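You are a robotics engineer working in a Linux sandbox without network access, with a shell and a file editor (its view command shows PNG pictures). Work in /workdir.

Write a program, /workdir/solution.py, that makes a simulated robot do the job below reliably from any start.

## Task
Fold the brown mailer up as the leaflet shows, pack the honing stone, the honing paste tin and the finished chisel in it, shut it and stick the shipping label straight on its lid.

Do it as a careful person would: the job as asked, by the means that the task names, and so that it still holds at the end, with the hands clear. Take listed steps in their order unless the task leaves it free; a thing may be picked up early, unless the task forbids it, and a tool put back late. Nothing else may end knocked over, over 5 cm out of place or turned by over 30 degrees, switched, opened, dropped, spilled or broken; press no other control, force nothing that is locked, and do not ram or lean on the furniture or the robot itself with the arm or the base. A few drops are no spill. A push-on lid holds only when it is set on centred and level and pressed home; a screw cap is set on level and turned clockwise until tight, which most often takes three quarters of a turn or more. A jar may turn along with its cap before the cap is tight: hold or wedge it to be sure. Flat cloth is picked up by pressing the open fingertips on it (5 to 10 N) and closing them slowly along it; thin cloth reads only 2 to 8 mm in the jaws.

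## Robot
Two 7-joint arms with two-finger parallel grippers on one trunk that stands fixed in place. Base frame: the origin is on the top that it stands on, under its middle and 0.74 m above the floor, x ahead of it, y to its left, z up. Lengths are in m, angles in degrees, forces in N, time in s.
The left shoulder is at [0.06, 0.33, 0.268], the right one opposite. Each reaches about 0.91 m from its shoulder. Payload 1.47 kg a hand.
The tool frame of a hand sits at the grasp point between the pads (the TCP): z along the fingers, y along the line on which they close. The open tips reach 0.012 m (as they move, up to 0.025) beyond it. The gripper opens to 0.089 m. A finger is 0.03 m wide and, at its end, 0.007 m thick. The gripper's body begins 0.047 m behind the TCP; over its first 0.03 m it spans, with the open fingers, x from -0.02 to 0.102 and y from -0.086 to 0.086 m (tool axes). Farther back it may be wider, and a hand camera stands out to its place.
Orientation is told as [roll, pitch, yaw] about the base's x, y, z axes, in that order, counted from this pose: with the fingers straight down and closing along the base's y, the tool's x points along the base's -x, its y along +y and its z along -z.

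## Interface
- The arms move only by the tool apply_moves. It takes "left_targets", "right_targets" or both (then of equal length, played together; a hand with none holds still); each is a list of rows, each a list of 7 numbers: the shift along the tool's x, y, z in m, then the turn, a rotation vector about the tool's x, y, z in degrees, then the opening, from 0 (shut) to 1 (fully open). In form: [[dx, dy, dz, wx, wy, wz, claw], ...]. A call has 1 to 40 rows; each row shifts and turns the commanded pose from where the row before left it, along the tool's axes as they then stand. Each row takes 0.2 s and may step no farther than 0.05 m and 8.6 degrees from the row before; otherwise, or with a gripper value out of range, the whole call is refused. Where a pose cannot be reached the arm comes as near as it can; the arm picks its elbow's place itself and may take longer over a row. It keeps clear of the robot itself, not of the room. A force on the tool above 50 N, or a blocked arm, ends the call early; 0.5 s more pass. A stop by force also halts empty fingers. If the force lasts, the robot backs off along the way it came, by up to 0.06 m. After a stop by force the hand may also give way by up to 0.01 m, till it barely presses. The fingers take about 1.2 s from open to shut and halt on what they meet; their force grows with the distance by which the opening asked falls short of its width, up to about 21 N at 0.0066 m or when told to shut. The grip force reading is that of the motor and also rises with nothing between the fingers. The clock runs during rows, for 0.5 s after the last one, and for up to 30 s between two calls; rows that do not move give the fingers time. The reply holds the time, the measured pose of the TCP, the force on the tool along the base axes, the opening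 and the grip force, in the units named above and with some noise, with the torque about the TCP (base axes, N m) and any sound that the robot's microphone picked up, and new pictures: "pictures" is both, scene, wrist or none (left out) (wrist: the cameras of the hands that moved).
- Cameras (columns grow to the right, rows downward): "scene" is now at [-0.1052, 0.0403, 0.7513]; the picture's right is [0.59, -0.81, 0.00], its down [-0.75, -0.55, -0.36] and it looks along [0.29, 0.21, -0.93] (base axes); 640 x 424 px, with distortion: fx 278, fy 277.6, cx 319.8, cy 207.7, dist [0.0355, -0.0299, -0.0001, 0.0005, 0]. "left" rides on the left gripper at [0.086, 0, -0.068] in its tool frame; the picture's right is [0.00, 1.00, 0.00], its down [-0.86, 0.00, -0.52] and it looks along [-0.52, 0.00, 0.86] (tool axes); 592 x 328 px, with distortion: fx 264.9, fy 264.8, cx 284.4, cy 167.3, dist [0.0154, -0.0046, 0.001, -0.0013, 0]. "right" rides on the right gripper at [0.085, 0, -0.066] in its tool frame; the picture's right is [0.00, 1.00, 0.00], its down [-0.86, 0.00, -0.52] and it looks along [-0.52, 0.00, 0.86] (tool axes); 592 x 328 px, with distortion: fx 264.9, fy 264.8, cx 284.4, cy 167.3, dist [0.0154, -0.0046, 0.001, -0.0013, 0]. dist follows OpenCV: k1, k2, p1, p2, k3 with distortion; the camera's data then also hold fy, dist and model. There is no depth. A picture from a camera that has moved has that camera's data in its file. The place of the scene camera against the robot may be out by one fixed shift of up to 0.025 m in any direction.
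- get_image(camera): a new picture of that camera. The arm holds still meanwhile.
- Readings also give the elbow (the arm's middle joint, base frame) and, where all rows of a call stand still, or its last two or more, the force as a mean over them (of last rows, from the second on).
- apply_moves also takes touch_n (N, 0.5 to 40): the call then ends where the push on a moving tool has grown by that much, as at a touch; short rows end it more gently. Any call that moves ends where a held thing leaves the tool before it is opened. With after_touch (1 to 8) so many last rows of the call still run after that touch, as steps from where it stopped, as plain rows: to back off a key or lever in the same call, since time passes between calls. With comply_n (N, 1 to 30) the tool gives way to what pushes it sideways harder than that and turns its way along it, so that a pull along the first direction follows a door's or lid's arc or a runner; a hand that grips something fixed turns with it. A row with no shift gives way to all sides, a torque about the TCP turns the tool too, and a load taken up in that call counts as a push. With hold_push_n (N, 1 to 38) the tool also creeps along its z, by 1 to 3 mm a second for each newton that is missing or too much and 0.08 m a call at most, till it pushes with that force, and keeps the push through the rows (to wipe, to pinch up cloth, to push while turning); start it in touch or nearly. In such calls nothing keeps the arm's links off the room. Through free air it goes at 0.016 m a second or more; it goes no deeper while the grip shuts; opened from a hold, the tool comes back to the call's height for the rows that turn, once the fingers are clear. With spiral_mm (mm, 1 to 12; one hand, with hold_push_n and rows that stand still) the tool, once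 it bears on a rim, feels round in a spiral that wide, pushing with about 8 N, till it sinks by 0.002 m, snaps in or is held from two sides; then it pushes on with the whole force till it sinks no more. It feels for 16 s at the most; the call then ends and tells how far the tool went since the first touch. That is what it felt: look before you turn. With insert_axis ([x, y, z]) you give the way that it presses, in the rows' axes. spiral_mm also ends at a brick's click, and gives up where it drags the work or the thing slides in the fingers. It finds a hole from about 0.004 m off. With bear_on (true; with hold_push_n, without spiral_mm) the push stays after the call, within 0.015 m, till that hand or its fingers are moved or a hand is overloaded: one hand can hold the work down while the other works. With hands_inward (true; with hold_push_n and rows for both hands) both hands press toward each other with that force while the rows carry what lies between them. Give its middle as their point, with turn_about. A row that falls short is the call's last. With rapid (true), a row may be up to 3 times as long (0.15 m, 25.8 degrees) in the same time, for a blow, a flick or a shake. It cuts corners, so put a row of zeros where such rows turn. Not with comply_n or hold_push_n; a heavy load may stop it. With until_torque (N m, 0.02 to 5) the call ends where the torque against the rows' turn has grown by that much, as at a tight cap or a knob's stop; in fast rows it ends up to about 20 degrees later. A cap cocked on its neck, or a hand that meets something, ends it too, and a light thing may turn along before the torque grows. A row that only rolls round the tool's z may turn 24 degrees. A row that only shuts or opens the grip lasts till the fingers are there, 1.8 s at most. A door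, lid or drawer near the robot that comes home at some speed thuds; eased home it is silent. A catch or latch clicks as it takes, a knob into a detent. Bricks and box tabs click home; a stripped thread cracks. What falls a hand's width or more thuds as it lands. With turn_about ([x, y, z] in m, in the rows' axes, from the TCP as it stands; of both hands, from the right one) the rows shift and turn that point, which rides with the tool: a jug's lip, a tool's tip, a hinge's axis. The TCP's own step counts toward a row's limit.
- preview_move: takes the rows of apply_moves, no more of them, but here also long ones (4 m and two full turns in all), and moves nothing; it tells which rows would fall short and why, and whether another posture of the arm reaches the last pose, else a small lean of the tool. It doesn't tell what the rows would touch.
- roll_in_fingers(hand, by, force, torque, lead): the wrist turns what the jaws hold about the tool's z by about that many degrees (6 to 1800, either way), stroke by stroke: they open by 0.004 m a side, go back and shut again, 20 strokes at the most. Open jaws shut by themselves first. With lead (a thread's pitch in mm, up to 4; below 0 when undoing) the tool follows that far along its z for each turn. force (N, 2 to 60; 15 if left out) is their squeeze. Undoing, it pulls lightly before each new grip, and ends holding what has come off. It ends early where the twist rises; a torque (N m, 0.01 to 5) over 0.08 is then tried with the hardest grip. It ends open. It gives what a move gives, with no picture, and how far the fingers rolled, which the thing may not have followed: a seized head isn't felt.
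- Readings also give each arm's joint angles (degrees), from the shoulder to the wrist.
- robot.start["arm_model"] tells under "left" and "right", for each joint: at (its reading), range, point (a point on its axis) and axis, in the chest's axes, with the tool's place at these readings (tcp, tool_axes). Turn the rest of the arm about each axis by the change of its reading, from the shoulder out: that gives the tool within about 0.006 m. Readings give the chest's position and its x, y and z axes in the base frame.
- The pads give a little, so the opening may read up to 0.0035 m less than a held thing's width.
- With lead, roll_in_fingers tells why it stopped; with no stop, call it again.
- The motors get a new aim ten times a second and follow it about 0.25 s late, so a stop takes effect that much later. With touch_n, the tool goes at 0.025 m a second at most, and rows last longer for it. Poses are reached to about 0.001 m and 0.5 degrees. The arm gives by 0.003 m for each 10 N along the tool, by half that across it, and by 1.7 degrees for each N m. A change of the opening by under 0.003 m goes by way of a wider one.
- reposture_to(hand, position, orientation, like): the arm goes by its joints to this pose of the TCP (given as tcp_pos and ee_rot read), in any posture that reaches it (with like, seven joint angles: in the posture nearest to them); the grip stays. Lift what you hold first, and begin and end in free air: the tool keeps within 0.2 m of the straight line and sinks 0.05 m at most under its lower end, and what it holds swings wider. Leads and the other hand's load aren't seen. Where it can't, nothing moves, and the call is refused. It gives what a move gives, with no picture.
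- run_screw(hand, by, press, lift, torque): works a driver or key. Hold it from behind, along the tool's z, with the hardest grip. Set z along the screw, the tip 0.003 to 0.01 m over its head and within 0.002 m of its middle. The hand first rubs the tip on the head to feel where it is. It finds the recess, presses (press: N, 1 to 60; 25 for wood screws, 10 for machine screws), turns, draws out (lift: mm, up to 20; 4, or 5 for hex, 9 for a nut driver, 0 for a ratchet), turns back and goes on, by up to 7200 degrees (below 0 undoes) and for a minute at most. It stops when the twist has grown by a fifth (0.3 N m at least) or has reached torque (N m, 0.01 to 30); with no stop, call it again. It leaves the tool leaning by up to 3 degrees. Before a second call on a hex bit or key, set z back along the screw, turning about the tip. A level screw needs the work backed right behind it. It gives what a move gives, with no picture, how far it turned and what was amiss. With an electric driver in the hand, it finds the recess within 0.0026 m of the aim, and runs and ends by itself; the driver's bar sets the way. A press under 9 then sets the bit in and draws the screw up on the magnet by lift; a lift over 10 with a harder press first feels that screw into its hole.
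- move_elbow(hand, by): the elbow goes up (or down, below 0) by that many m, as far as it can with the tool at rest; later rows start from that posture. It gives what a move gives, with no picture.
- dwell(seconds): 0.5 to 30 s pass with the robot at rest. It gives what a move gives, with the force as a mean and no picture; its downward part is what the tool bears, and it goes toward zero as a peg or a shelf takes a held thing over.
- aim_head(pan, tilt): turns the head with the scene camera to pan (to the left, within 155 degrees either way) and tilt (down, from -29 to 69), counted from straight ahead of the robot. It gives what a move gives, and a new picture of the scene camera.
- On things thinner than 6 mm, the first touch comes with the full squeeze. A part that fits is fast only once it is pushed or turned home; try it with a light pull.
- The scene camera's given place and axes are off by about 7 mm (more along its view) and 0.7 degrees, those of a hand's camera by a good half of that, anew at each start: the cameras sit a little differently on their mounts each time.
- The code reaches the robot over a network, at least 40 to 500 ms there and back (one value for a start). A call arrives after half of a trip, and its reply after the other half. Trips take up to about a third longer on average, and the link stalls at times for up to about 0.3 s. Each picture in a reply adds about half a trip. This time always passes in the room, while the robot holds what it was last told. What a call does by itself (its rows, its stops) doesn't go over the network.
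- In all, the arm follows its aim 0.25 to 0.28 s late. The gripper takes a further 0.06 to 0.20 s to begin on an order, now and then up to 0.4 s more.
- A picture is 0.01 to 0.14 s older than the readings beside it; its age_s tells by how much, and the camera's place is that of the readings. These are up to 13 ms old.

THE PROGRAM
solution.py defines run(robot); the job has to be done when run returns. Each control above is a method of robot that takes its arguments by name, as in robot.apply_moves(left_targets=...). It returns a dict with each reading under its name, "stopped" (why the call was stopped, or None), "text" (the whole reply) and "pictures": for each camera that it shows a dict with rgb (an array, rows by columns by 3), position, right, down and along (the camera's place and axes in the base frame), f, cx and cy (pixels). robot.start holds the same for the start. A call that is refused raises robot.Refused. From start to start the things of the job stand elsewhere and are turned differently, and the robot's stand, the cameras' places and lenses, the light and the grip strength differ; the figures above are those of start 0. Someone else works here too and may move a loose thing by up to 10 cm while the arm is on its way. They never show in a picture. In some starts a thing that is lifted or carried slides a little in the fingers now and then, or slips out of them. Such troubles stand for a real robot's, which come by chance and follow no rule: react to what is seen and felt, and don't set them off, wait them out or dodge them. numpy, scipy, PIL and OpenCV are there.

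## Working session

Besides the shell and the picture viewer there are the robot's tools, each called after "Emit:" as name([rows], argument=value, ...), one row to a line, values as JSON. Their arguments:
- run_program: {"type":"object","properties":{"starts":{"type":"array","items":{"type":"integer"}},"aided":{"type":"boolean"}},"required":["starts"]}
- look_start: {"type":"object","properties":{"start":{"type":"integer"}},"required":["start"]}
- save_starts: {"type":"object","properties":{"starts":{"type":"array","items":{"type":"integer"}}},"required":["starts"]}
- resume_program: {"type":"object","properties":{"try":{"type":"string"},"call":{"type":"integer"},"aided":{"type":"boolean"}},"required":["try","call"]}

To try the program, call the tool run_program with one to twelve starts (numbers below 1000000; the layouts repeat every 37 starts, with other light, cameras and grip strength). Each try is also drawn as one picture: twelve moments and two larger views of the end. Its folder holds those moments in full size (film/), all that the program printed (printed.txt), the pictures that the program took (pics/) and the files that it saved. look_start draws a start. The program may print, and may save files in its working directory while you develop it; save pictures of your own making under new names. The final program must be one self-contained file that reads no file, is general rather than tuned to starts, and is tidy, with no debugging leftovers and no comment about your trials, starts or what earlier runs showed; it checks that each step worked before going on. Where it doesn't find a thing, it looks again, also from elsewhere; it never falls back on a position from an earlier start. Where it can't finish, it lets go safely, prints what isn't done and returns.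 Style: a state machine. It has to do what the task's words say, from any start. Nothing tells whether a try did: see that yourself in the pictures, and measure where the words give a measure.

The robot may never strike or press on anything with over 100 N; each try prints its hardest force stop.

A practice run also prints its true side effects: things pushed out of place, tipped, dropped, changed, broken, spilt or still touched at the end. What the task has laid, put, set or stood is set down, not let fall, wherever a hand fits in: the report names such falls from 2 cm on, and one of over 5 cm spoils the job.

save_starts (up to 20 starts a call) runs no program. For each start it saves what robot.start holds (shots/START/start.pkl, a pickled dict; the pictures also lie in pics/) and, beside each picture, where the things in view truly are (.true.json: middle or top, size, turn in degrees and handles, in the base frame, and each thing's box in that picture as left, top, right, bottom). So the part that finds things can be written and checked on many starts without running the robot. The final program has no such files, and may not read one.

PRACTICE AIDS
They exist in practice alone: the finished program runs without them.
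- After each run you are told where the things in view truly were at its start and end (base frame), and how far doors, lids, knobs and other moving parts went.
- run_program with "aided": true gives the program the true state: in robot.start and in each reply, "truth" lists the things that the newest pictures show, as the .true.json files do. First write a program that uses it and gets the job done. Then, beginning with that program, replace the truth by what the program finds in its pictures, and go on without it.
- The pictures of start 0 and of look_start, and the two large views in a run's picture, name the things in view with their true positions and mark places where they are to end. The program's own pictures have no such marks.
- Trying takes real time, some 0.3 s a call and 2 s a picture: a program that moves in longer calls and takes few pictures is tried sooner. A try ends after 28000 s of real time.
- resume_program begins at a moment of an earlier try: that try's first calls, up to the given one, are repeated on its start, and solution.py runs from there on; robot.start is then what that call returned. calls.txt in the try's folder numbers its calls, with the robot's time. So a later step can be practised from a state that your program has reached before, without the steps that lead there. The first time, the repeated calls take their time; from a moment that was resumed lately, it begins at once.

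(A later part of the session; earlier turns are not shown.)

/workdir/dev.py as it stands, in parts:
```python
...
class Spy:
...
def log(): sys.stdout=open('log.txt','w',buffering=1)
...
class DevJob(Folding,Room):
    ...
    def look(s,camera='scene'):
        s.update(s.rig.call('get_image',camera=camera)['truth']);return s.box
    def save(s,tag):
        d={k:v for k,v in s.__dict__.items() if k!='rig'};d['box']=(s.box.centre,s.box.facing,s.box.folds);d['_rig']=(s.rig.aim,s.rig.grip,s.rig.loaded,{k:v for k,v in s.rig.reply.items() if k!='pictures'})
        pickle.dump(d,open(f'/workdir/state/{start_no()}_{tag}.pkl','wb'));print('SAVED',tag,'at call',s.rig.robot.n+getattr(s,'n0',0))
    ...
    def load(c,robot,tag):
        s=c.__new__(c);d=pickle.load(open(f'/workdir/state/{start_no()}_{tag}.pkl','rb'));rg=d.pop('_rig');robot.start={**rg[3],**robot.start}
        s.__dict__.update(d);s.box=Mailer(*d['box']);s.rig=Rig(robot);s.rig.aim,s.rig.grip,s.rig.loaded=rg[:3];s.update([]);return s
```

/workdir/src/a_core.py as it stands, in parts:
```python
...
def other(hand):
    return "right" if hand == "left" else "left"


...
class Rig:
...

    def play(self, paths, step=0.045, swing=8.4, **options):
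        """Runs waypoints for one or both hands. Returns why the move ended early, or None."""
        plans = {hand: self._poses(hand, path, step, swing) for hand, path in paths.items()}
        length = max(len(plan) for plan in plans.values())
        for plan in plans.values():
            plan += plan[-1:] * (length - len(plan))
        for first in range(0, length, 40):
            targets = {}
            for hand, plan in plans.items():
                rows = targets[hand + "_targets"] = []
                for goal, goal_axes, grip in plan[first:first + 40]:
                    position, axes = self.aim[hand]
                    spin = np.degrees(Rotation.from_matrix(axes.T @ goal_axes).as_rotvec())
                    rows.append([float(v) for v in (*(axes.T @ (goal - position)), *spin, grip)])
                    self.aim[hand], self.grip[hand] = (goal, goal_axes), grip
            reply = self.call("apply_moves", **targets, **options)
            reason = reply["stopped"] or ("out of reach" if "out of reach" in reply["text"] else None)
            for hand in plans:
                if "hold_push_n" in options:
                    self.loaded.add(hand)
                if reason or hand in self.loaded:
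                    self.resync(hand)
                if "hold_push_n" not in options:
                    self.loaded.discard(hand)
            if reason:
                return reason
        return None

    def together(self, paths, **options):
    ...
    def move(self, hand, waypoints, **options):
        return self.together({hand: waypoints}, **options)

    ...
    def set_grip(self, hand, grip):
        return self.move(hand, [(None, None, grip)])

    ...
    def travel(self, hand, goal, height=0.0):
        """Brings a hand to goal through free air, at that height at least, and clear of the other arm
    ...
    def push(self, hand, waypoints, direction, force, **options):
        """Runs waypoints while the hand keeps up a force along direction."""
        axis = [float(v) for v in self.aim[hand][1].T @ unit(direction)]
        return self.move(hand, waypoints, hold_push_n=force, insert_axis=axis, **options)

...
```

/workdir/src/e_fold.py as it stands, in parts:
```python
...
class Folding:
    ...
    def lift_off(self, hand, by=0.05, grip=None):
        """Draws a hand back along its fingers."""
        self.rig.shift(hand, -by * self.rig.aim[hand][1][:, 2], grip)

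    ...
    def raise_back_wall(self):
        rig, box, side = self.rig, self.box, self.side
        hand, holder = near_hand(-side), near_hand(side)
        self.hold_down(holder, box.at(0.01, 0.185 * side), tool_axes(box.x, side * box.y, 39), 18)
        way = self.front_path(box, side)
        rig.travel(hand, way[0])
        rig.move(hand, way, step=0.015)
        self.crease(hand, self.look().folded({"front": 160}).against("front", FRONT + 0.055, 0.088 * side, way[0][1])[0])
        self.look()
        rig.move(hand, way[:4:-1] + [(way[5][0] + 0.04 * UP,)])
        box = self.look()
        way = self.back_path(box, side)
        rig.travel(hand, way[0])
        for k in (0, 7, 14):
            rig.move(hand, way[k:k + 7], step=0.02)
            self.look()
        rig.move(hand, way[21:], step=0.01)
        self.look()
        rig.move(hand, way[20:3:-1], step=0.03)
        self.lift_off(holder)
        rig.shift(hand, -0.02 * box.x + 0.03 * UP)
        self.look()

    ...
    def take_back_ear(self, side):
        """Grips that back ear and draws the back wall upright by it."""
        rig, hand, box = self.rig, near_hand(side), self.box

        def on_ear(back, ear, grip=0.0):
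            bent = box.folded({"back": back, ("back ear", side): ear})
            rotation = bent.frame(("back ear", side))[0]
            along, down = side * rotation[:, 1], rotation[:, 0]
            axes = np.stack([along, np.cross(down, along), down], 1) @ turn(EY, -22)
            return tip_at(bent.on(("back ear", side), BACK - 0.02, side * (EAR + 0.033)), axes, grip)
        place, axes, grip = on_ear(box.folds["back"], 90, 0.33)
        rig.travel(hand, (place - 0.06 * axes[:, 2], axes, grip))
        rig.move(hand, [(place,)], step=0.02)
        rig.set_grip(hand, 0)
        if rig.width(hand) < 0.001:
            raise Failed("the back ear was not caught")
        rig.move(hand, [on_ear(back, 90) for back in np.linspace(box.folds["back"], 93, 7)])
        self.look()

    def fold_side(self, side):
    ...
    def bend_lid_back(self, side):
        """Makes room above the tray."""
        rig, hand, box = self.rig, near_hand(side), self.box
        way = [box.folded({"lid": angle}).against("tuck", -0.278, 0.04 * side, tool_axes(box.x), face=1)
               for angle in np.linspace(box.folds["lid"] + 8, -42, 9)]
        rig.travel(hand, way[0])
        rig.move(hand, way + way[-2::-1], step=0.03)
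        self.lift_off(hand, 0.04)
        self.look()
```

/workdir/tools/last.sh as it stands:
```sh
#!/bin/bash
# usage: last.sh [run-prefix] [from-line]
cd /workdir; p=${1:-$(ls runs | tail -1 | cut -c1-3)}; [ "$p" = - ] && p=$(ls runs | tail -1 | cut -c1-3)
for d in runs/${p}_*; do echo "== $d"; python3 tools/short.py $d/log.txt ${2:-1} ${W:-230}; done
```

View /workdir/start0/pics/000_scene.png

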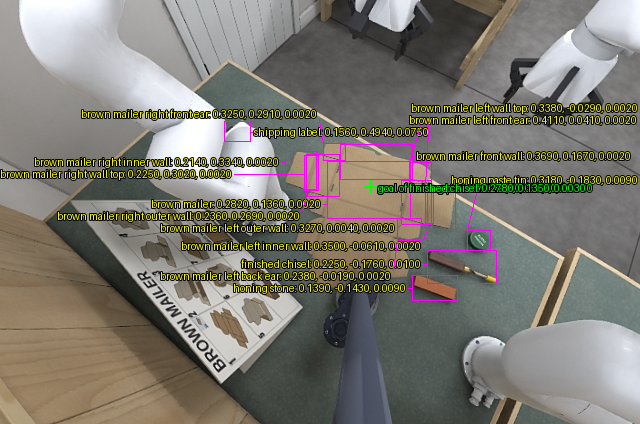

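```bash
cd /workdir; python3 - <<'E'
import cv2,numpy as np
fs=[f'runs/040_start33/pics/{n}_scene.png' for n in (136,140,143,145,147,149)]
ims=[cv2.resize(cv2.imread(f)[70:290,290:540],None,fx=2.2,fy=2.2,interpolation=cv2.INTER_CUBIC) for f in fs]
cv2.imwrite('v/a.png',np.vstack([np.hstack(ims[:3]),np.hstack(ims[3:])]))
E
cat tools/mont.py tools/short.py
```

```text
import sys,cv2,numpy as np
def mont(files,out,cols,scale=1.0,labels=None):
    ims=[]
    for i,f in enumerate(files):
        im=cv2.imread(f) if isinstance(f,str) else f
        if scale!=1: im=cv2.resize(im,None,fx=scale,fy=scale,interpolation=cv2.INTER_AREA if scale<1 else cv2.INTER_CUBIC)
        im=im.copy()
        lab=labels[i] if labels else ('/'.join(f.split('/')[-3:]) if isinstance(f,str) else str(i))
        cv2.putText(im,lab,(3,14),0,0.45,(0,0,0),3);cv2.putText(im,lab,(3,14),0,0.45,(0,255,255),1)
        ims.append(im)
    h=max(i.shape[0] for i in ims);w=max(i.shape[1] for i in ims)
    rows=(len(ims)+cols-1)//cols
    M=np.zeros((rows*h,cols*w,3),np.uint8)
    for k,i in enumerate(ims):
        M[k//cols*h:k//cols*h+i.shape[0],k%cols*w:k%cols*w+i.shape[1]]=i
    cv2.imwrite(out,M)
if __name__=='__main__':
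    mont(sys.argv[4:],sys.argv[1],int(sys.argv[2]),float(sys.argv[3]))
import sys,re
L=open(sys.argv[1]).read().split('\n');n=int(sys.argv[2]);W=int(sys.argv[3])
prev={}
out=[]
for l in L:
    if not l: continue
    l=l.replace('get_image','pic').replace(' taken','').replace(' (the readings are from after the stop)','').replace('; the commanded pose is now the measured one','').replace("'",'').replace('stopped in row','row').replace(', ',',')
    l=re.sub(r"hardest press of base,trunk or arm so far: \d+ N( \| )?|stops so far: \d+,the hardest at \d+ N( \| )?","",l)
    l=re.sub(r'(travel|push|press|set_grip|lift_off|look|park):\d+<',r'\1<',l)
    def hand(m):
        v=[float(x) for x in m.group(2).split()];F=[float(x) for x in m.group(3).split(',')];h=m.group(1)
        p=prev.get(h);prev[h]=(v,F,m.group(4))
        if p and max(abs(a-b) for a,b in zip(v,p[0]))<.35 and max(abs(a-b) for a,b in zip(F,p[1]))<2.5 and abs(float(m.group(4))-float(p[2]))<.5: return ''
        Fs='' if max(map(abs,F))<1.3 else ' F'+','.join(f'{x:.0f}' if abs(x)>5 else f'{x:.1f}' for x in F)
        w='' if p and abs(float(m.group(4))-float(p[2]))<.4 else ' w'+m.group(4)
        return f" {h}[{' '.join(f'{x:g}' for x in v)}]{Fs}{w}"
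    l=re.sub(r' ([lr])\[([-\d. e]+)\] F=\[([^\]]*)\] w=([-\d.]+)',hand,l)
    m=re.search(r'\{([^}]*)\}\[(.*?)\)?\] ',l+' ') if l.startswith('#') else None
    if m:
        d=dict(x.split(': ') for x in m.group(1).split(',') if x);old=prev.setdefault('f',{});ch=[]
        for k,v in d.items():
            if abs(float(v)-old.get(k,0))>1.4: ch.append(f'{k}={float(v):.0f}');old[k]=float(v)
        mm=re.search(r'\[\(\[(.*?)\],(.*?),(.*?)\)\]',l);ps=''
        if mm:
            c=[float(x)*1e3 for x in mm.group(1).split(',')]+[float(mm.group(2))-90,float(mm.group(3))]
            if 'p' not in prev or max(abs(a-b) for a,b in zip(c,prev['p']))>1.5: prev['p']=c;ps=' box('+' '.join(f'{x:.0f}' for x in c)+')'
        l=re.sub(r'\{[^}]*\}\[(\(.*?\))?\]',('{'+' '.join(ch)+'}' if ch else '')+ps,l,count=1)
    out.append(re.sub(' +',' ',l)[:W])
print('\n'.join(out[n-1:] if n>0 else out[n:]))
```

View /workdir/v/a.png

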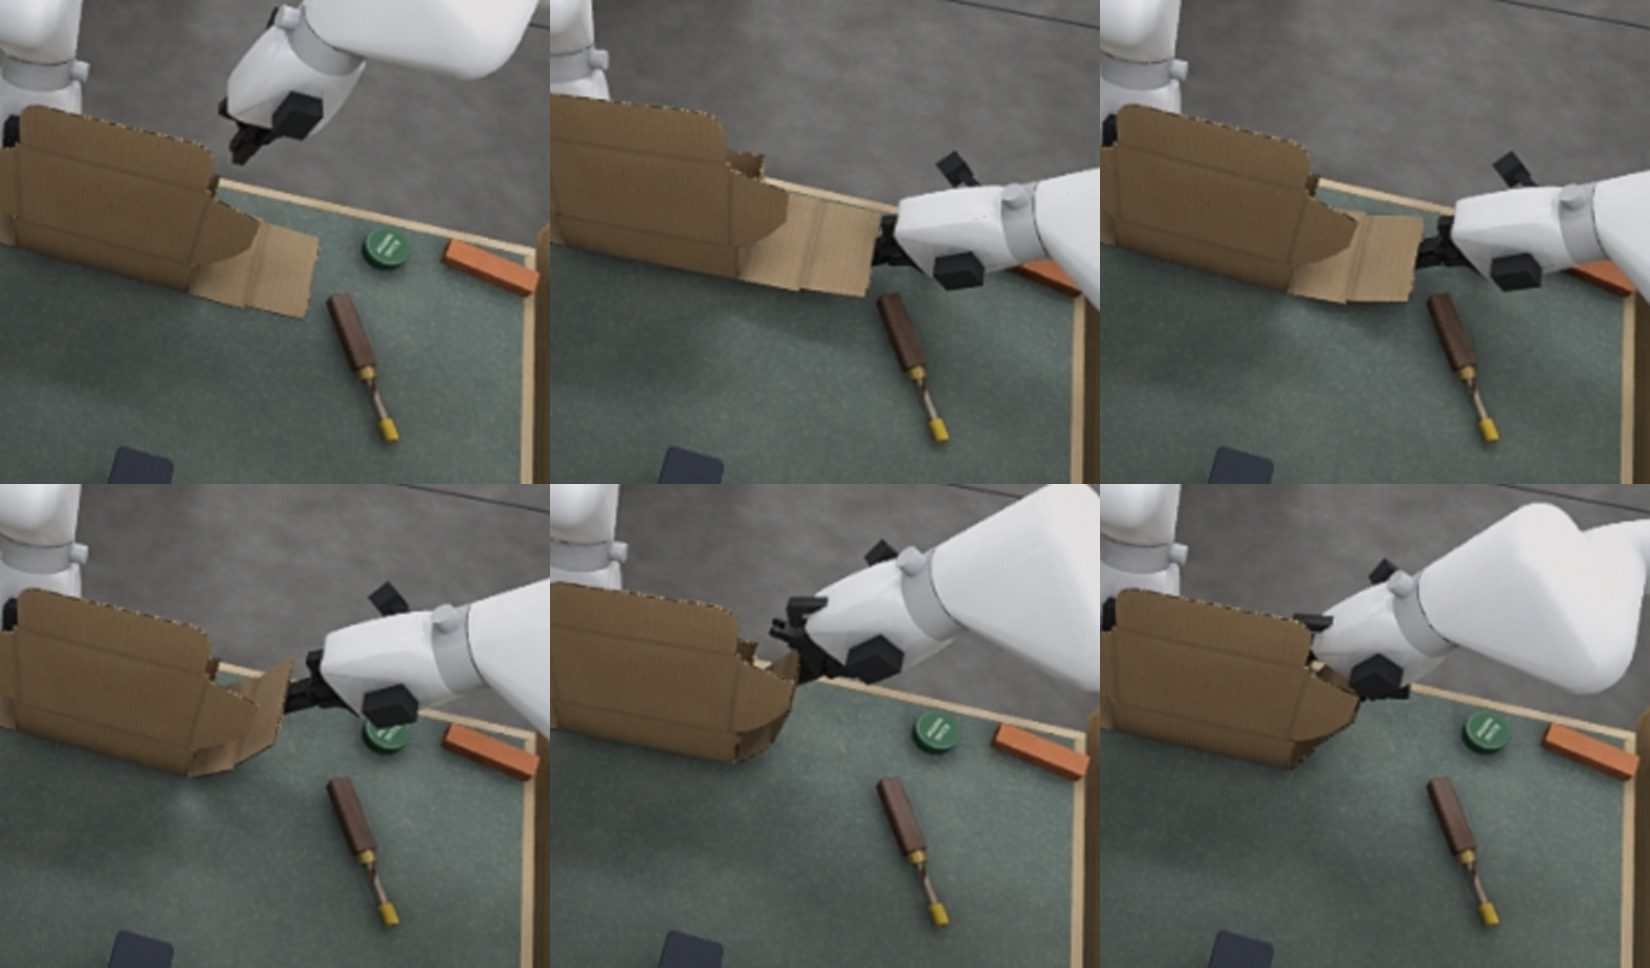

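```bash
cd /workdir
cat > solution.py <<'E'
import sys; sys.path.insert(0,'/workdir')
from dev import *
def run(robot):
    log();j=DevJob.load(Spy(robot),'ears-1');j.n0=108;t0=time.time()
    try:
        j.take_back_ear(1)
        j.bend_lid_back(-1);j.save('lidback')
        j.fold_side(-1);j.save('side')
        j.rig.set_grip('left',0.33);j.lift_off('left',0.07);j.look()
        j.fold_side(1);j.save('side2')
        for h in HANDS: j.rig.set_grip(h,0.35);j.lift_off(h,0.08)
        j.look()
    except Failed as e: print('FAILED',e)
    print(time.time()-t0)
E
cat runs/040_start33/calls.txt | sed -n 105,112p
```

```text
105 199.0 s apply_moves
106 199.1 s get_image
107 200.6 s apply_moves
108 201.6 s apply_moves
109 205.0 s apply_moves
110 207.0 s apply_moves
111 208.6 s apply_moves
112 210.6 s apply_moves
```

Emit:
resume_program(try="040_start33", call=108, aided=true)

```text
start 33: the program ran to its end; ended at 263 s after 53 calls; force stops 0; side effects: pk box right inner is still touched; pk box left side is still touched; pk box left inner is still touched; picture: runs/041_start33/film.png
truly, at the start (base frame, m): brown mailer middle [0.321, 0.116, 0.002], turned 90.0 degrees; honing stone middle [0.418, -0.334, 0.009], turned -102.0 degrees; brown mailer inside top [0.317, 0.116, 0.003], turned 90.0 degrees; honing paste tin middle [0.411, -0.218, 0.009], turned -25.0 degrees; finished chisel middle [0.256, -0.209, 0.01], turned -154.0 degrees; shipping label middle [0.162, 0.565, 0.075], turned 71.0 degrees; brown mailer right front ear middle [0.412, 0.248, 0.002], turned to -0.0 degrees (shut 90.0, open 0.0); brown mailer right outer wall middle [0.321, 0.256, 0.002], turned to 0.0 degrees (shut 90.0, open 0.0); brown mailer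 right wall top middle [0.321, 0.29, 0.002], turned to 0.0 degrees (shut 90.0, open 0.0); brown mailer left inner wall middle [0.32, -0.094, 0.002], turned to 0.0 degrees (shut 90.0, open 0.0); brown mailer right inner wall middle [0.321, 0.325, 0.002], turned to 0.0 degrees (shut 90.0, open 0.0); brown mailer front wall middle [0.413, 0.115, 0.002], turned to 0.0 degrees (shut 90.0, open 0.0); brown mailer left wall top middle [0.32, -0.059, 0.002], turned to 0.0 degrees (shut 90.0, open 0.0); brown mailer left front ear middle [0.412, -0.017, 0.002], turned to -0.0 degrees (shut 90.0, open 0.0); brown mailer right back ear middle [0.229, 0.248, 0.002], turned to 0.0 degrees (shut 90.0, open 0.0); brown mailer left outer wall middle [0.32, -0.024, 0.002], turned to 0.0 degrees (shut 90.0, open 0.0)
truly, at the end (base frame, m): brown mailer middle [0.358, 0.097, 0.002], turned 86.0 degrees; honing stone middle [0.418, -0.334, 0.009], turned -102.0 degrees; brown mailer inside top [0.354, 0.097, 0.003], turned 86.0 degrees; honing paste tin middle [0.411, -0.218, 0.009], turned -25.0 degrees; finished chisel middle [0.256, -0.209, 0.01], turned -154.0 degrees; brown mailer left inner wall middle [0.351, -0.005, 0.036], turned to 114.6 degrees (shut 90.0, open 0.0); brown mailer left outer wall middle [0.35, -0.011, 0.033], turned to 90.2 degrees (shut 90.0, open 0.0); brown mailer right wall top middle [0.365, 0.201, 0.064], turned to 98.2 degrees (shut 90.0, open 0.0); brown mailer left wall top middle [0.351, -0.008, 0.066], turned to 65.2 degrees (shut 90.0, open 0.0); brown mailer left front ear middle [0.385, -0.011, 0.033], turned to 89.7 degrees (shut 90.0, open 0.0); brown mailer right inner wall middle [0.363, 0.169, 0.051], turned to 14.4 degrees (shut 90.0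, open 0.0); brown mailer right outer wall middle [0.365, 0.204, 0.033], turned to 90.4 degrees (shut 90.0, open 0.0); brown mailer right front ear middle [0.4, 0.199, 0.033], turned to 90.0 degrees (shut 90.0, open 0.0); brown mailer right back ear middle [0.331, 0.203, 0.032], turned to 90.0 degrees (shut 90.0, open 0.0); brown mailer right lid wing middle [0.29, 0.222, 0.124], turned to 0.1 degrees (shut 90.0, open 0.0); brown mailer front wall middle [0.42, 0.092, 0.033], turned to 88.3 degrees (shut 90.0, open 0.0)
truly, parts that move: brown mailer right front ear turns from 90 (shut) to 0 (open) degrees: -0 at the start, -65.6 to 169.7 on the way, 90 at the end; brown mailer right outer wall turns from 90 (shut) to 0 (open) degrees: 0 at the start, -0.2 to 90.4 on the way, 90.4 at the end; brown mailer right wall top turns from 90 (shut) to 0 (open) degrees: 0 at the start, 0 to 98.2 on the way, 98.2 at the end; brown mailer left inner wall turns from 90 (shut) to 0 (open) degrees: 0 at the start, 0 to 114.6 on the way, 114.6 at the end; brown mailer right inner wall turns from 90 (shut) to 0 (open) degrees: 0 at the start, 0 to 14.4 on the way, 14.4 at the end; brown mailer front wall turns from 90 (shut) to 0 (open) degrees: 0 at the start, 0 to 160.8 on the way, 88.3 at the end; brown mailer left wall top turns from 90 (shut) to 0 (open) degrees: 0 at the start, -0.4 to 65.3 on the way, 65.2 at the end; brown mailer left front ear turns from 90 (shut) to 0 (open) degrees: -0 at the start, -65.6 to 166.7 on the way, 89.7 at the end
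```

```bash
cd /workdir; tools/last.sh | grep -v "pic $"; ls runs/041_start33/pics/*.png | tr '\n' ' '
```

```text
== runs/041_start33
#1 203s travel<take_back_ear:234 l[295.9 205.2 119.3] w28.9 {+back ear=87 -front ear=88 lid=4 +front ear=89 back=55 -back ear=90 front=88} box(361 101 2 0 0) 
#2 205s take_back_ear:235 l[311.3 204.6 61.6] 
#3 206s set_grip<take_back_ear:236 l[311.3 204.6 61.5] w2.8 {+back ear=90} 
#4 208s take_back_ear:239 l[346.1 204.2 42.5] F-1.6,0.0,5 {back=92} box(359 98 2 -1 0) 
#6 210s travel<bend_lid_back:273 r[358.7 58.6 237.7] w0.0 
#7 214s bend_lid_back:274 l[345.9 203.8 41.8] F-1.5,0.2,4.6 r[358.3 58.6 237.4] {+back ear=86 tuck flap=-2 lid=-15} box(354 95 2 -4 0) 
#8 215s lift_off<bend_lid_back:275 r[358.8 59.1 277.6] 
SAVED lidback at call 117
#10 218s travel<fold_side:246 r[350.7 -171.8 41.9] 
#11 220s fold_side:250 l[347.4 211.5 41.9] F0.3,-0.7,3.0 {+outer=10} box(356 98 20 -4 10) 
#12 221s fold_side:251 r[351.5 -142.9 38.7] 
#14 223s fold_side:253 l[346.5 206 42] F1.2,0.3,4.1 r[351.1 -149 39.6] {-inner=6 +outer=1 -wall top=6 -outer=12} box(356 97 3 -3 1) 
#15 224s push<fold_side:254 l[346.5 205.9 42] F-1.4,1.5,12 
#17 226s fold_side:256 r[354.2 -100.2 107.2] {-inner=7 -wall top=8 -outer=48} 
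#19 228s fold_side:258 r[358.7 -31.3 125.8] F0.1,-1.4,-0.3 w27.0 {-outer=90 -front ear=90} 
#21 231s fold_side:261 r[360.8 -12 92.6] F-0.1,-1.3,1.2 w64.3 {-inner=15 -lid wing=-2} 
#22 0s look<fold_side:262 pic {-wall top=43}
#23 232s fold_side:261 r[361.3 -3.3 73.7] F0.1,-1.8,3.8 w64.9 {-wall top=57 -inner=30} 
#25 234s fold_side:261 r[361.6 -0.5 62.1] F0.9,-0.5,3.2 w48.1 {-wall top=62 -inner=58} 
#27 236s fold_side:261 r[361.1 -2.9 51.7] F0.8,1.5,1.1 w34.0 {-wall top=65 -inner=83} 
#29 238s fold_side:261 r[360.5 -8.6 45] w16.3 {-inner=110} 
#31 240s fold_side:261 r[360.5 -9.7 44.4] F0.9,1.8,0.8 w11.3 
#33 241s set_grip<fold_side:265 r[358.9 -9.2 44.5] F0.4,4.0,0.7 w9.2 
SAVED side at call 142
#35 242s set_grip:225 l[345.8 205.6 38.5] w29.0 box(356 95 2 -4 0) 
#36 244s lift_off:26 l[375.3 204.8 103.7] 
#38 247s travel<fold_side:246 l[386.7 360.8 41.7] w0.0 
#39 248s fold_side:250 r[360.2 -17.1 43.9] box(357 94 20 -4 10) 
#40 250s fold_side:251 l[385.4 330.5 37.2] 
#42 252s fold_side:253 l[385.6 337.6 39.3] r[360.6 -10.1 44.1] F-0.3,-0.5,1.7 {+inner=6 +wall top=7 +outer=12} box(357 96 3 -4 1) 
#43 253s push<fold_side:254 r[360.6 -9.9 44.1] F-2.3,-3.7,12 
#45 255s fold_side:256 l[381.4 288.8 105.1] r[361 -9.3 44] F-1.4,-4.1,13 {+outer=50} 
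#47 257s fold_side:258 l[378 221.5 126.1] F0.8,1.8,0.8 w26.9 r[361 -8.9 44] F-1.1,-1.7,11 {+outer=90 +back ear=90} 
#49 259s fold_side:261 l[376.4 199.8 92] F-0.2,0.6,2.1 w64.6 {+wall top=48 +inner=12} 
#51 261s fold_side:261 l[376 191.1 72] {+wall top=76} 
#53 263s fold_side:261 l[377.3 190.7 63.4] w48.0 {+wall top=98 +inner=14} row 5 (left hand): the held thing left the tool
FAILED a move ended early: row 5 (left hand): the held thing left the tool
123.5907130241394
runs/041_start33/pics/142_scene.png runs/041_start33/pics/146_scene.png runs/041_start33/pics/150_scene.png runs/041_start33/pics/153_scene.png runs/041_start33/pics/155_scene.png runs/041_start33/pics/157_scene.png runs/041_start33/pics/159_scene.png runs/041_start33/pics/161_scene.png runs/041_start33/pics/163_scene.png runs/041_start33/pics/165_scene.png runs/041_start33/pics/167_scene.png runs/041_start33/pics/169_scene.png runs/041_start33/pics/171_scene.png runs/041_start33/pics/174_scene.png runs/041_start33/pics/178_scene.png runs/041_start33/pics/181_scene.png runs/041_start33/pics/183_scene.png runs/041_start33/pics/185_scene.png runs/041_start33/pics/187_scene.png runs/041_start33/pics/189_scene.png 
```

```bash
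cd /workdir; python3 - <<'E'
import cv2,numpy as np
fs=[f'runs/041_start33/pics/{n}_scene.png' for n in (157,161,165,171,185,189)]
ims=[cv2.resize(cv2.imread(f)[20:240,220:500],None,fx=1.8,fy=1.8,interpolation=cv2.INTER_CUBIC) for f in fs]
cv2.imwrite('v/a.png',np.vstack([np.hstack(ims[:3]),np.hstack(ims[3:])]))
E
grep -n "held thing" runs/041_start33/log.txt | cut -c1-900; python3 - <<'E'
import pickle
R=pickle.load(open('/workdir/runs/041_start33/rec.pkl','rb'))
print(R[-1][2])
E
```

```text
55:#53 263s fold_side:261  l[377.3 190.7  63.4] F=[-0.1, 0.3, 1.2] w=48.0 r[361.1  -9.   44. ] F=[0.1, -1.6, 10.9] w=9.2 {'-outer': 90.2, '+wall top': 98.2, '-front ear': 89.7, '+inner': 14.4, '+outer': 90.4, '+front ear': 90.0, '-back ear': 89.7, '+back ear': 90.0, 'front': 88.3}[([0.358, 0.097, 0.002], 86.0, 0)] stopped in row 5 (left hand): the held thing left the tool; the commanded pose is now the measured one
56:FAILED a move ended early: stopped in row 5 (left hand): the held thing left the tool; the commanded pose is now the measured one
{'stopped': 'stopped in row 5 (left hand): the held thing left the tool; the commanded pose is now the measured one', 'time_s': 263.3, 'left_tcp_pos': [0.3773, 0.1907, 0.0634], 'left_ee_rot': [17.8, 0.0, 176.4], 'left_wrist_force': [-0.1, 0.3, 1.2], 'left_ft_torque': [-0.06, 0.0, 0.01], 'left_gripper_width': 0.048, 'left_grip_force': 0.4, 'left_joint angles': [21.7, -5.5, -3.7, 155.9, 35.7, 29.9, -16.9], 'left_elbow': [0.0837, 0.3239, 0.5639], 'right_tcp_pos': [0.3611, -0.009, 0.044], 'right_ee_rot': [0.0, -0.1, 176.2], 'right_wrist_force': [0.1, -1.6, 10.9], 'right_still pressing with': 12, 'right_ft_torque': [-0.12, -0.01, 0.01], 'right_gripper_width': 0.0092, 'right_grip_force': 28.1, 'right_joint angles': [152.0, -52.4, -101.8, 129.6,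 -64.5, 59.0, 94.3], 'right_elbow': [0.2949, -0.3953, 0.4368], "left joints allow a turn about the tool's z of": [160.0, -190.0], 'chest position': [-0.0001, -0.0, 0.2681], 'chest axes': [[1.0, 0.0, 0.0002], [0.0, 1.0, 0.0], [-0.0002, 0.0, 1.0]], 'head pan, tilt': [15.8, 65.4], 'stopped in row 5 (left hand)': 'the held thing left the tool; the commanded pose is now the measured one'}
```

View /workdir/v/a.png

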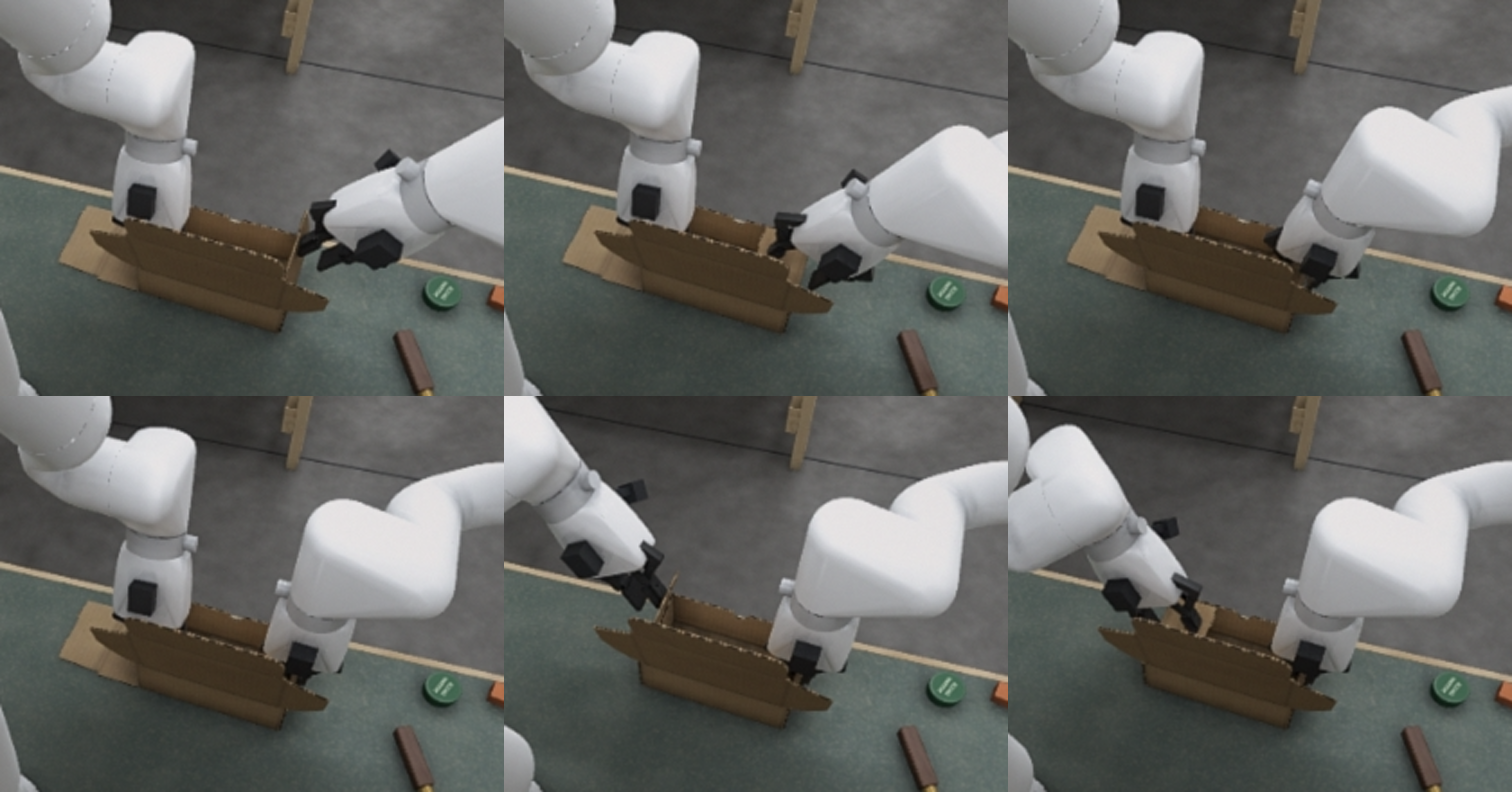

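```bash
cd /workdir; python3 - <<'E'
import re
s=open('src/a_core.py').read()
s=s.replace('''    def play(self, paths, step=0.045, swing=8.4, **options):
        """Runs waypoints for one or both hands. Returns why the move ended early, or None."""''','''    def play(self, paths, step=0.045, swing=8.4, carrying=False, **options):
        """Runs waypoints for one or both hands. Returns why the move ended early, or None.
        Card that slips off the fingers ends it only when they are carrying."""''')
s=s.replace('''            if reason:
                return reason
        return None
''','''            if reason and "held thing left" in reason and not carrying:
                row = re.search(r"row (\\d+)", reason)
                rest = first + int(row[1]) - 1 if row else min(first + 40, length) - 1
                return self.play({hand: plan[rest:] for hand, plan in plans.items()}, step, swing, **options)
            if reason:
                return reason
        return None
''')
s=s.replace("import cv2\n","import re\n\nimport cv2\n")
open('src/a_core.py','w').write(s)
s=open('src/e_fold.py').read()
s=s.replace('np.linspace(box.folds["back"], 93, 7)','np.linspace(box.folds["back"], 90, 7)')
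open('src/e_fold.py','w').write(s)
E
```

```text
(no output)
```

Emit:
resume_program(try="040_start33", call=108, aided=true)

```text
start 33: the program ran to its end; ended at 218 s after 10 calls; force stops 0; side effects: pk box right back ear is still touched; picture: runs/042_start33/film.png
truly, at the start (base frame, m): brown mailer middle [0.321, 0.116, 0.002], turned 90.0 degrees; honing stone middle [0.418, -0.334, 0.009], turned -102.0 degrees; brown mailer inside top [0.317, 0.116, 0.003], turned 90.0 degrees; honing paste tin middle [0.411, -0.218, 0.009], turned -25.0 degrees; finished chisel middle [0.256, -0.209, 0.01], turned -154.0 degrees; shipping label middle [0.162, 0.565, 0.075], turned 71.0 degrees; brown mailer right front ear middle [0.412, 0.248, 0.002], turned to -0.0 degrees (shut 90.0, open 0.0); brown mailer right outer wall middle [0.321, 0.256, 0.002], turned to 0.0 degrees (shut 90.0, open 0.0); brown mailer right wall top middle [0.321, 0.29, 0.002], turned to 0.0 degrees (shut 90.0, open 0.0); brown mailer left inner wall middle [0.32, -0.094, 0.002], turned to 0.0 degrees (shut 90.0, open 0.0); brown mailer right inner wall middle [0.321, 0.325, 0.002], turned to 0.0 degrees (shut 90.0, open 0.0); brown mailer front wall middle [0.413, 0.115, 0.002], turned to 0.0 degrees (shut 90.0, open 0.0); brown mailer left wall top middle [0.32, -0.059, 0.002], turned to 0.0 degrees (shut 90.0, open 0.0); brown mailer left front ear middle [0.412, -0.017, 0.002], turned to -0.0 degrees (shut 90.0, open 0.0); brown mailer right back ear middle [0.229, 0.248, 0.002], turned to 0.0 degrees (shut 90.0, open 0.0); brown mailer left outer wall middle [0.32, -0.024, 0.002], turned to 0.0 degrees (shut 90.0, open 0.0)
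truly, at the end (base frame, m): brown mailer middle [0.287, 0.083, 0.002], turned 54.0 degrees; honing stone middle [0.418, -0.334, 0.009], turned -102.0 degrees; brown mailer inside top [0.284, 0.085, 0.003], turned 54.0 degrees; honing paste tin middle [0.411, -0.218, 0.009], turned -25.0 degrees; finished chisel middle [0.256, -0.209, 0.01], turned -154.0 degrees; shipping label middle [0.162, 0.565, 0.075], turned 71.0 degrees; brown mailer right back ear middle [0.327, 0.204, 0.032], turned to 54.7 degrees (shut 90.0, open 0.0); brown mailer right outer wall middle [0.369, 0.197, 0.002], turned to 0.2 degrees (shut 90.0, open 0.0); brown mailer right front ear middle [0.377, 0.148, 0.033], turned to 89.0 degrees (shut 90.0, open 0.0); brown mailer right lid wing middle [0.31, 0.215, 0.126], turned to 0.2 degrees (shut 90.0, open 0.0); brown mailer right inner wall middle [0.41, 0.253, 0.002], turned to 0.0 degrees (shut 90.0, open 0.0); brown mailer back wall middle [0.238, 0.119, 0.034], turned to 90.6 degrees (shut 90.0, open 0.0); brown mailer left lid wing middle [0.17, 0.019, 0.126], turned to 1.3 degrees (shut 90.0, open 0.0); brown mailer front wall middle [0.338, 0.047, 0.033], turned to 88.4 degrees (shut 90.0, open 0.0); brown mailer lid middle [0.24, 0.117, 0.125], turned to 1.4 degrees (shut 90.0, open 0.0); brown mailer left inner wall middle [0.165, -0.087, 0.003], turned to 0.3 degrees (shut 90.0, open 0.0)
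truly, parts that move: brown mailer right front ear turns from 90 (shut) to 0 (open) degrees: -0 at the start, -0 to 89.1 on the way, 89 at the end; brown mailer right outer wall turns from 90 (shut) to 0 (open) degrees: 0 at the start, 0 to 0.2 on the way, 0.2 at the end; brown mailer right wall top turns from 90 (shut) to 0 (open) degrees: 0 at the start, 0 to 0.1 on the way, 0.1 at the end; brown mailer left inner wall turns from 90 (shut) to 0 (open) degrees: 0 at the start, 0 to 0.3 on the way, 0.3 at the end; brown mailer right inner wall turns from 90 (shut) to 0 (open) degrees: 0 at the start, 0 to 0 on the way, 0 at the end; brown mailer front wall turns from 90 (shut) to 0 (open) degrees: 0 at the start, 0 to 88.4 on the way, 88.4 at the end; brown mailer left wall top turns from 90 (shut) to 0 (open) degrees: 0 at the start, -0.4 to 0 on the way, -0.4 at the end; brown mailer left front ear turns from 90 (shut) to 0 (open) degrees: -0 at the start, -0 to 87.6 on the way, 87.5 at the end
```

```bash
cd /workdir; tools/last.sh | grep -v "pic $"; ls runs/042_start33/pics/*.png | tr '\n' ' ' | sed 's/runs.042_start33.pics.//g'
```

```text
== runs/042_start33
#1 203s travel<take_back_ear:234 l[295.9 205.2 119.3] w28.9 {+back ear=87 -front ear=88 lid=4 +front ear=89 back=55 -back ear=90} box(361 101 2 0 0) 
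#2 204s take_back_ear:235 l[311.9 203.5 61.4] 
#3 206s set_grip<take_back_ear:236 l[311.5 204.8 62.2] w3.0 {+back ear=90} 
#4 208s take_back_ear:239 l[343.4 204 42.8] {back=91 front=88} box(358 98 2 -1 0) 
#6 211s travel<bend_lid_back:273 r[350.8 59.7 239] w0.0 
#7 215s bend_lid_back:274 r[351.9 57.6 238.1] {+back ear=54 lid=1} box(287 83 2 -36 0) 
#8 216s lift_off<bend_lid_back:275 r[351.8 58.3 278.9] 
SAVED lidback at call 117
#10 218s travel<fold_side:246 r[166.3 -107.7 215.5] ELBOW0.18 right hand out of reach,approached as far as the arm can: row 7 (row 7: joint 2,4 at its end (1 is at the shoulder); short by 0.007 m and 1.0 degrees)
FAILED a move ended early: out of reach
30.561320781707764
143_scene.png 147_scene.png 
```

```bash
cd /workdir; python3 - <<'E'
s=open('src/e_fold.py').read()
s=s.replace('''        rig.travel(hand, way[0])
        rig.move(hand, way + way[-2::-1], step=0.03)''','''        rig.travel(hand, way[0])
        rig.push(other(hand), STILL * 5, -UP, 16, bear_on=True)
        rig.move(hand, way + way[-2::-1], step=0.03)''')
s=s.replace('-0.278, 0.04 * side','-0.278, 0.03 * side')
open('src/e_fold.py','w').write(s)
E
```

```text
(no output)
```

Emit:
resume_program(try="040_start33", call=108, aided=true)

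```text
start 33: the program ran to its end; ended at 277 s after 68 calls; force stops 0; side effects: pk box right inner is still touched; pk box left side is still touched; pk box left inner is still touched; picture: runs/043_start33/film.png
truly, at the start (base frame, m): brown mailer middle [0.321, 0.116, 0.002], turned 90.0 degrees; honing stone middle [0.418, -0.334, 0.009], turned -102.0 degrees; brown mailer inside top [0.317, 0.116, 0.003], turned 90.0 degrees; honing paste tin middle [0.411, -0.218, 0.009], turned -25.0 degrees; finished chisel middle [0.256, -0.209, 0.01], turned -154.0 degrees; shipping label middle [0.162, 0.565, 0.075], turned 71.0 degrees; brown mailer right front ear middle [0.412, 0.248, 0.002], turned to -0.0 degrees (shut 90.0, open 0.0); brown mailer right outer wall middle [0.321, 0.256, 0.002], turned to 0.0 degrees (shut 90.0, open 0.0); brown mailer right wall top middle [0.321, 0.29, 0.002], turned to 0.0 degrees (shut 90.0, open 0.0); brown mailer left inner wall middle [0.32, -0.094, 0.002], turned to 0.0 degrees (shut 90.0, open 0.0); brown mailer right inner wall middle [0.321, 0.325, 0.002], turned to 0.0 degrees (shut 90.0, open 0.0); brown mailer front wall middle [0.413, 0.115, 0.002], turned to 0.0 degrees (shut 90.0, open 0.0); brown mailer left wall top middle [0.32, -0.059, 0.002], turned to 0.0 degrees (shut 90.0, open 0.0); brown mailer left front ear middle [0.412, -0.017, 0.002], turned to -0.0 degrees (shut 90.0, open 0.0); brown mailer right back ear middle [0.229, 0.248, 0.002], turned to 0.0 degrees (shut 90.0, open 0.0); brown mailer left outer wall middle [0.32, -0.024, 0.002], turned to 0.0 degrees (shut 90.0, open 0.0)
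truly, at the end (base frame, m): brown mailer middle [0.355, 0.07, 0.046], turned 80.0 degrees; honing stone middle [0.418, -0.334, 0.009], turned -102.0 degrees; brown mailer inside top [0.351, 0.071, 0.046], turned 80.0 degrees; honing paste tin middle [0.411, -0.218, 0.009], turned -25.0 degrees; finished chisel middle [0.169, -0.195, 0.01], turned -154.0 degrees; shipping label middle [0.162, 0.565, 0.075], turned 71.0 degrees; brown mailer left front ear middle [0.36, -0.026, 0.11], turned to 89.4 degrees (shut 90.0, open 0.0); brown mailer left inner wall middle [0.327, -0.006, 0.103], turned to 100.4 degrees (shut 90.0, open 0.0); brown mailer left outer wall middle [0.326, -0.026, 0.1], turned to 88.0 degrees (shut 90.0, open 0.0); brown mailer left wall top middle [0.316, -0.016, 0.13], turned to 53.2 degrees (shut 90.0, open 0.0); brown mailer right inner wall middle [0.354, 0.206, 0.086], turned to 35.0 degrees (shut 90.0, open 0.0); brown mailer left back ear middle [0.292, -0.019, 0.087], turned to 89.2 degrees (shut 90.0, open 0.0); brown mailer right front ear middle [0.397, 0.176, 0.063], turned to 88.7 degrees (shut 90.0, open 0.0); brown mailer right outer wall middle [0.37, 0.2, 0.04], turned to 50.1 degrees (shut 90.0, open 0.0); brown mailer right back ear middle [0.329, 0.184, 0.04], turned to 87.1 degrees (shut 90.0, open 0.0); brown mailer front wall middle [0.404, 0.073, 0.096], turned to 88.3 degrees (shut 90.0, open 0.0)
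truly, parts that move: brown mailer right front ear turns from 90 (shut) to 0 (open) degrees: -0 at the start, -0 to 90 on the way, 88.7 at the end; brown mailer right outer wall turns from 90 (shut) to 0 (open) degrees: 0 at the start, 0 to 90.4 on the way, 50.1 at the end; brown mailer right wall top turns from 90 (shut) to 0 (open) degrees: 0 at the start, 0 to 99.3 on the way, 98.8 at the end; brown mailer left inner wall turns from 90 (shut) to 0 (open) degrees: 0 at the start, 0 to 113 on the way, 100.4 at the end; brown mailer right inner wall turns from 90 (shut) to 0 (open) degrees: 0 at the start, 0 to 63 on the way, 35 at the end; brown mailer front wall turns from 90 (shut) to 0 (open) degrees: 0 at the start, 0 to 88.4 on the way, 88.3 at the end; brown mailer left wall top turns from 90 (shut) to 0 (open) degrees: 0 at the start, -0.4 to 67.4 on the way, 53.2 at the end; brown mailer left front ear turns from 90 (shut) to 0 (open) degrees: -0 at the start, -0 to 90 on the way, 89.4 at the end
```

```bash
cd /workdir; tools/last.sh | grep -v "pic $"; ls runs/043_start33/pics/*.png | tr '\n' ' ' | sed 's/runs.043_start33.pics.//g'
```

```text
== runs/043_start33
#1 203s travel<take_back_ear:234 l[295.9 205.2 119.3] w28.9 {+back ear=87 -front ear=88 lid=4 +front ear=89 back=55 -back ear=90} box(361 101 2 0 0) 
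#2 204s take_back_ear:235 l[311.9 203.5 61.4] 
#3 206s set_grip<take_back_ear:236 l[311.5 204.8 62.2] w3.0 {+back ear=90} 
#4 208s take_back_ear:239 l[343.4 204 42.8] {back=91 front=88} box(358 98 2 -1 0) 
#6 211s travel<bend_lid_back:273 r[351.3 69.6 238.9] w0.0 
#7 212s push<bend_lid_back:274 l[344.2 203.6 41.6] F-2.2,2.7,14 
#8 216s bend_lid_back:275 l[344.6 203.3 41.6] F-1.5,0.8,16 r[351.1 67.8 238.7] {+back ear=82 tuck flap=-2 lid=-15} box(345 91 2 -8 0) 
#9 217s lift_off<bend_lid_back:276 r[351.5 68.9 278.8] 
SAVED lidback at call 118
#11 220s travel<fold_side:246 r[319.7 -175.2 42.1] 
#12 222s fold_side:250 l[344.9 210.1 41.1] F-3.7,-0.2,14 {+outer=10} box(345 93 20 -8 10) 
#13 223s fold_side:251 r[323.1 -145.5 38.5] 
#15 225s fold_side:253 l[345.3 204.2 41.4] F-4.4,-0.1,17 r[321.4 -152.2 40] {-inner=6 +outer=1 -wall top=7 -outer=12} box(345 91 3 -8 1) 
#16 226s push<fold_side:254 l[345.3 204.1 41.4] F-1.2,0.4,14 
#18 228s fold_side:256 r[329 -103.7 107.3] F-0.1,-1.8,-0.3 {-inner=7 -wall top=8 -outer=49} 
#20 230s fold_side:258 l[345.4 203.8 41.5] F-1.8,-0.3,10 r[339.2 -35.7 125.8] w26.3 {-outer=90 -front ear=90} 
#22 233s fold_side:261 r[342.5 -15.7 92.1] F-0.6,-1.7,1.9 w64.5 {-wall top=44 -inner=15 -lid wing=-2} 
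#24 234s fold_side:261 r[344.2 -7.6 73.7] F-0.6,-1.0,3.5 {-wall top=66 -inner=21} 
#26 236s fold_side:261 r[344.7 -4.4 62.1] F0.0,-0.4,3.3 w48.4 {-inner=52} 
#28 239s fold_side:261 r[344.1 -7 52.2] F-0.5,0.6,1.8 w34.6 {-inner=79} 
#30 241s fold_side:261 r[342.9 -12.6 45.5] F-0.8,0.8,1.7 w15.6 {-inner=106 -wall top=67} 
#32 242s fold_side:261 r[341.7 -14.3 44.9] F-0.5,1.4,-0.1 w11.6 {-inner=112} 
#34 244s set_grip<fold_side:265 r[341.8 -13.9 45] F0.1,2.3,-0.3 w9.3 
SAVED side at call 143
#36 245s set_grip:232 l[343.4 204.3 37.1] w28.6 
#37 246s lift_off:26 l[369.6 204 102.8] 
#39 249s travel<fold_side:246 l[396.7 354.7 40.4] w0.1 
#40 251s fold_side:250 r[340.9 -21.7 44.2] {-inner=113} box(346 90 20 -8 10) 
#41 252s fold_side:251 l[392.7 324.9 37.3] 
#43 254s fold_side:253 l[394.3 331.1 39.1] r[342.4 -14.6 44.7] {+inner=6 +wall top=7 +outer=12} box(347 91 3 -8 1) 
#44 255s push<fold_side:254 r[342.6 -14.4 44.3] F0.3,-3.5,11 
#46 257s fold_side:256 l[387.3 283.3 104.8] r[342.6 -13.9 44.3] F-0.4,-3.9,12 {+wall top=8 +outer=49} 
#48 259s fold_side:258 l[377.9 217.1 125.8] w27.0 {+wall top=7 +outer=90 +back ear=90} 
#50 262s fold_side:261 l[373.6 195 91.9] F1.1,-0.9,2.1 w63.8 {+inner=13} 
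#52 263s fold_side:261 l[373.4 186.8 72.9] F-0.1,0.4,1.4 
#53 0s look<fold_side:262 pic {+wall top=75}
#54 265s fold_side:261 l[373.3 183.9 61.1] F0.4,-0.8,3.3 w48.1 {+wall top=99 +inner=15} 
#56 267s fold_side:261 l[374.2 186.6 52] F1.2,0.6,3.9 w33.3 {+inner=45} 
#58 269s fold_side:261 l[374.7 188.3 49.6] F-6,-3.4,13 w23.7 {+inner=60} 
#60 270s fold_side:261 l[375 188.4 49.9] F-6,-7,14 w22.9 r[342.7 -13 44.4] F-1.5,-4.0,16 box(348 93 2 -9 0) 
#62 271s set_grip<fold_side:265 r[342.7 -12.9 44.4] F-0.5,-1.3,11 {+inner=62} 
SAVED side2 at call 171
#64 274s set_grip:232 l[374.8 189.6 50.3] F-0.4,-1.9,-1.1 w31.6 {+outer=89} 
#65 275s lift_off:26 l[374.5 191.9 122.4] w31.2 r[342.9 -12.5 44.1] F0.5,1.4,12 {+inner=35 +outer=51 +back ear=88} 
#66 276s set_grip:232 r[341.6 -14.4 38.5] F-0.4,0.0,1.4 w31.2 {-inner=102 -outer=88 -wall top=57} box(346 82 2 -9 0) 
#67 277s lift_off:26 r[341.9 -16.1 116.8] w31.8 {-wall top=53} box(355 70 46 -10 24) 
140.51871991157532
143_scene.png 148_scene.png 152_scene.png 155_scene.png 157_scene.png 159_scene.png 161_scene.png 163_scene.png 165_scene.png 167_scene.png 169_scene.png 171_scene.png 173_scene.png 176_scene.png 180_scene.png 183_scene.png 185_scene.png 187_scene.png 189_scene.png 191_scene.png 193_scene.png 195_scene.png 197_scene.png 199_scene.png 201_scene.png 206_scene.png 
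```

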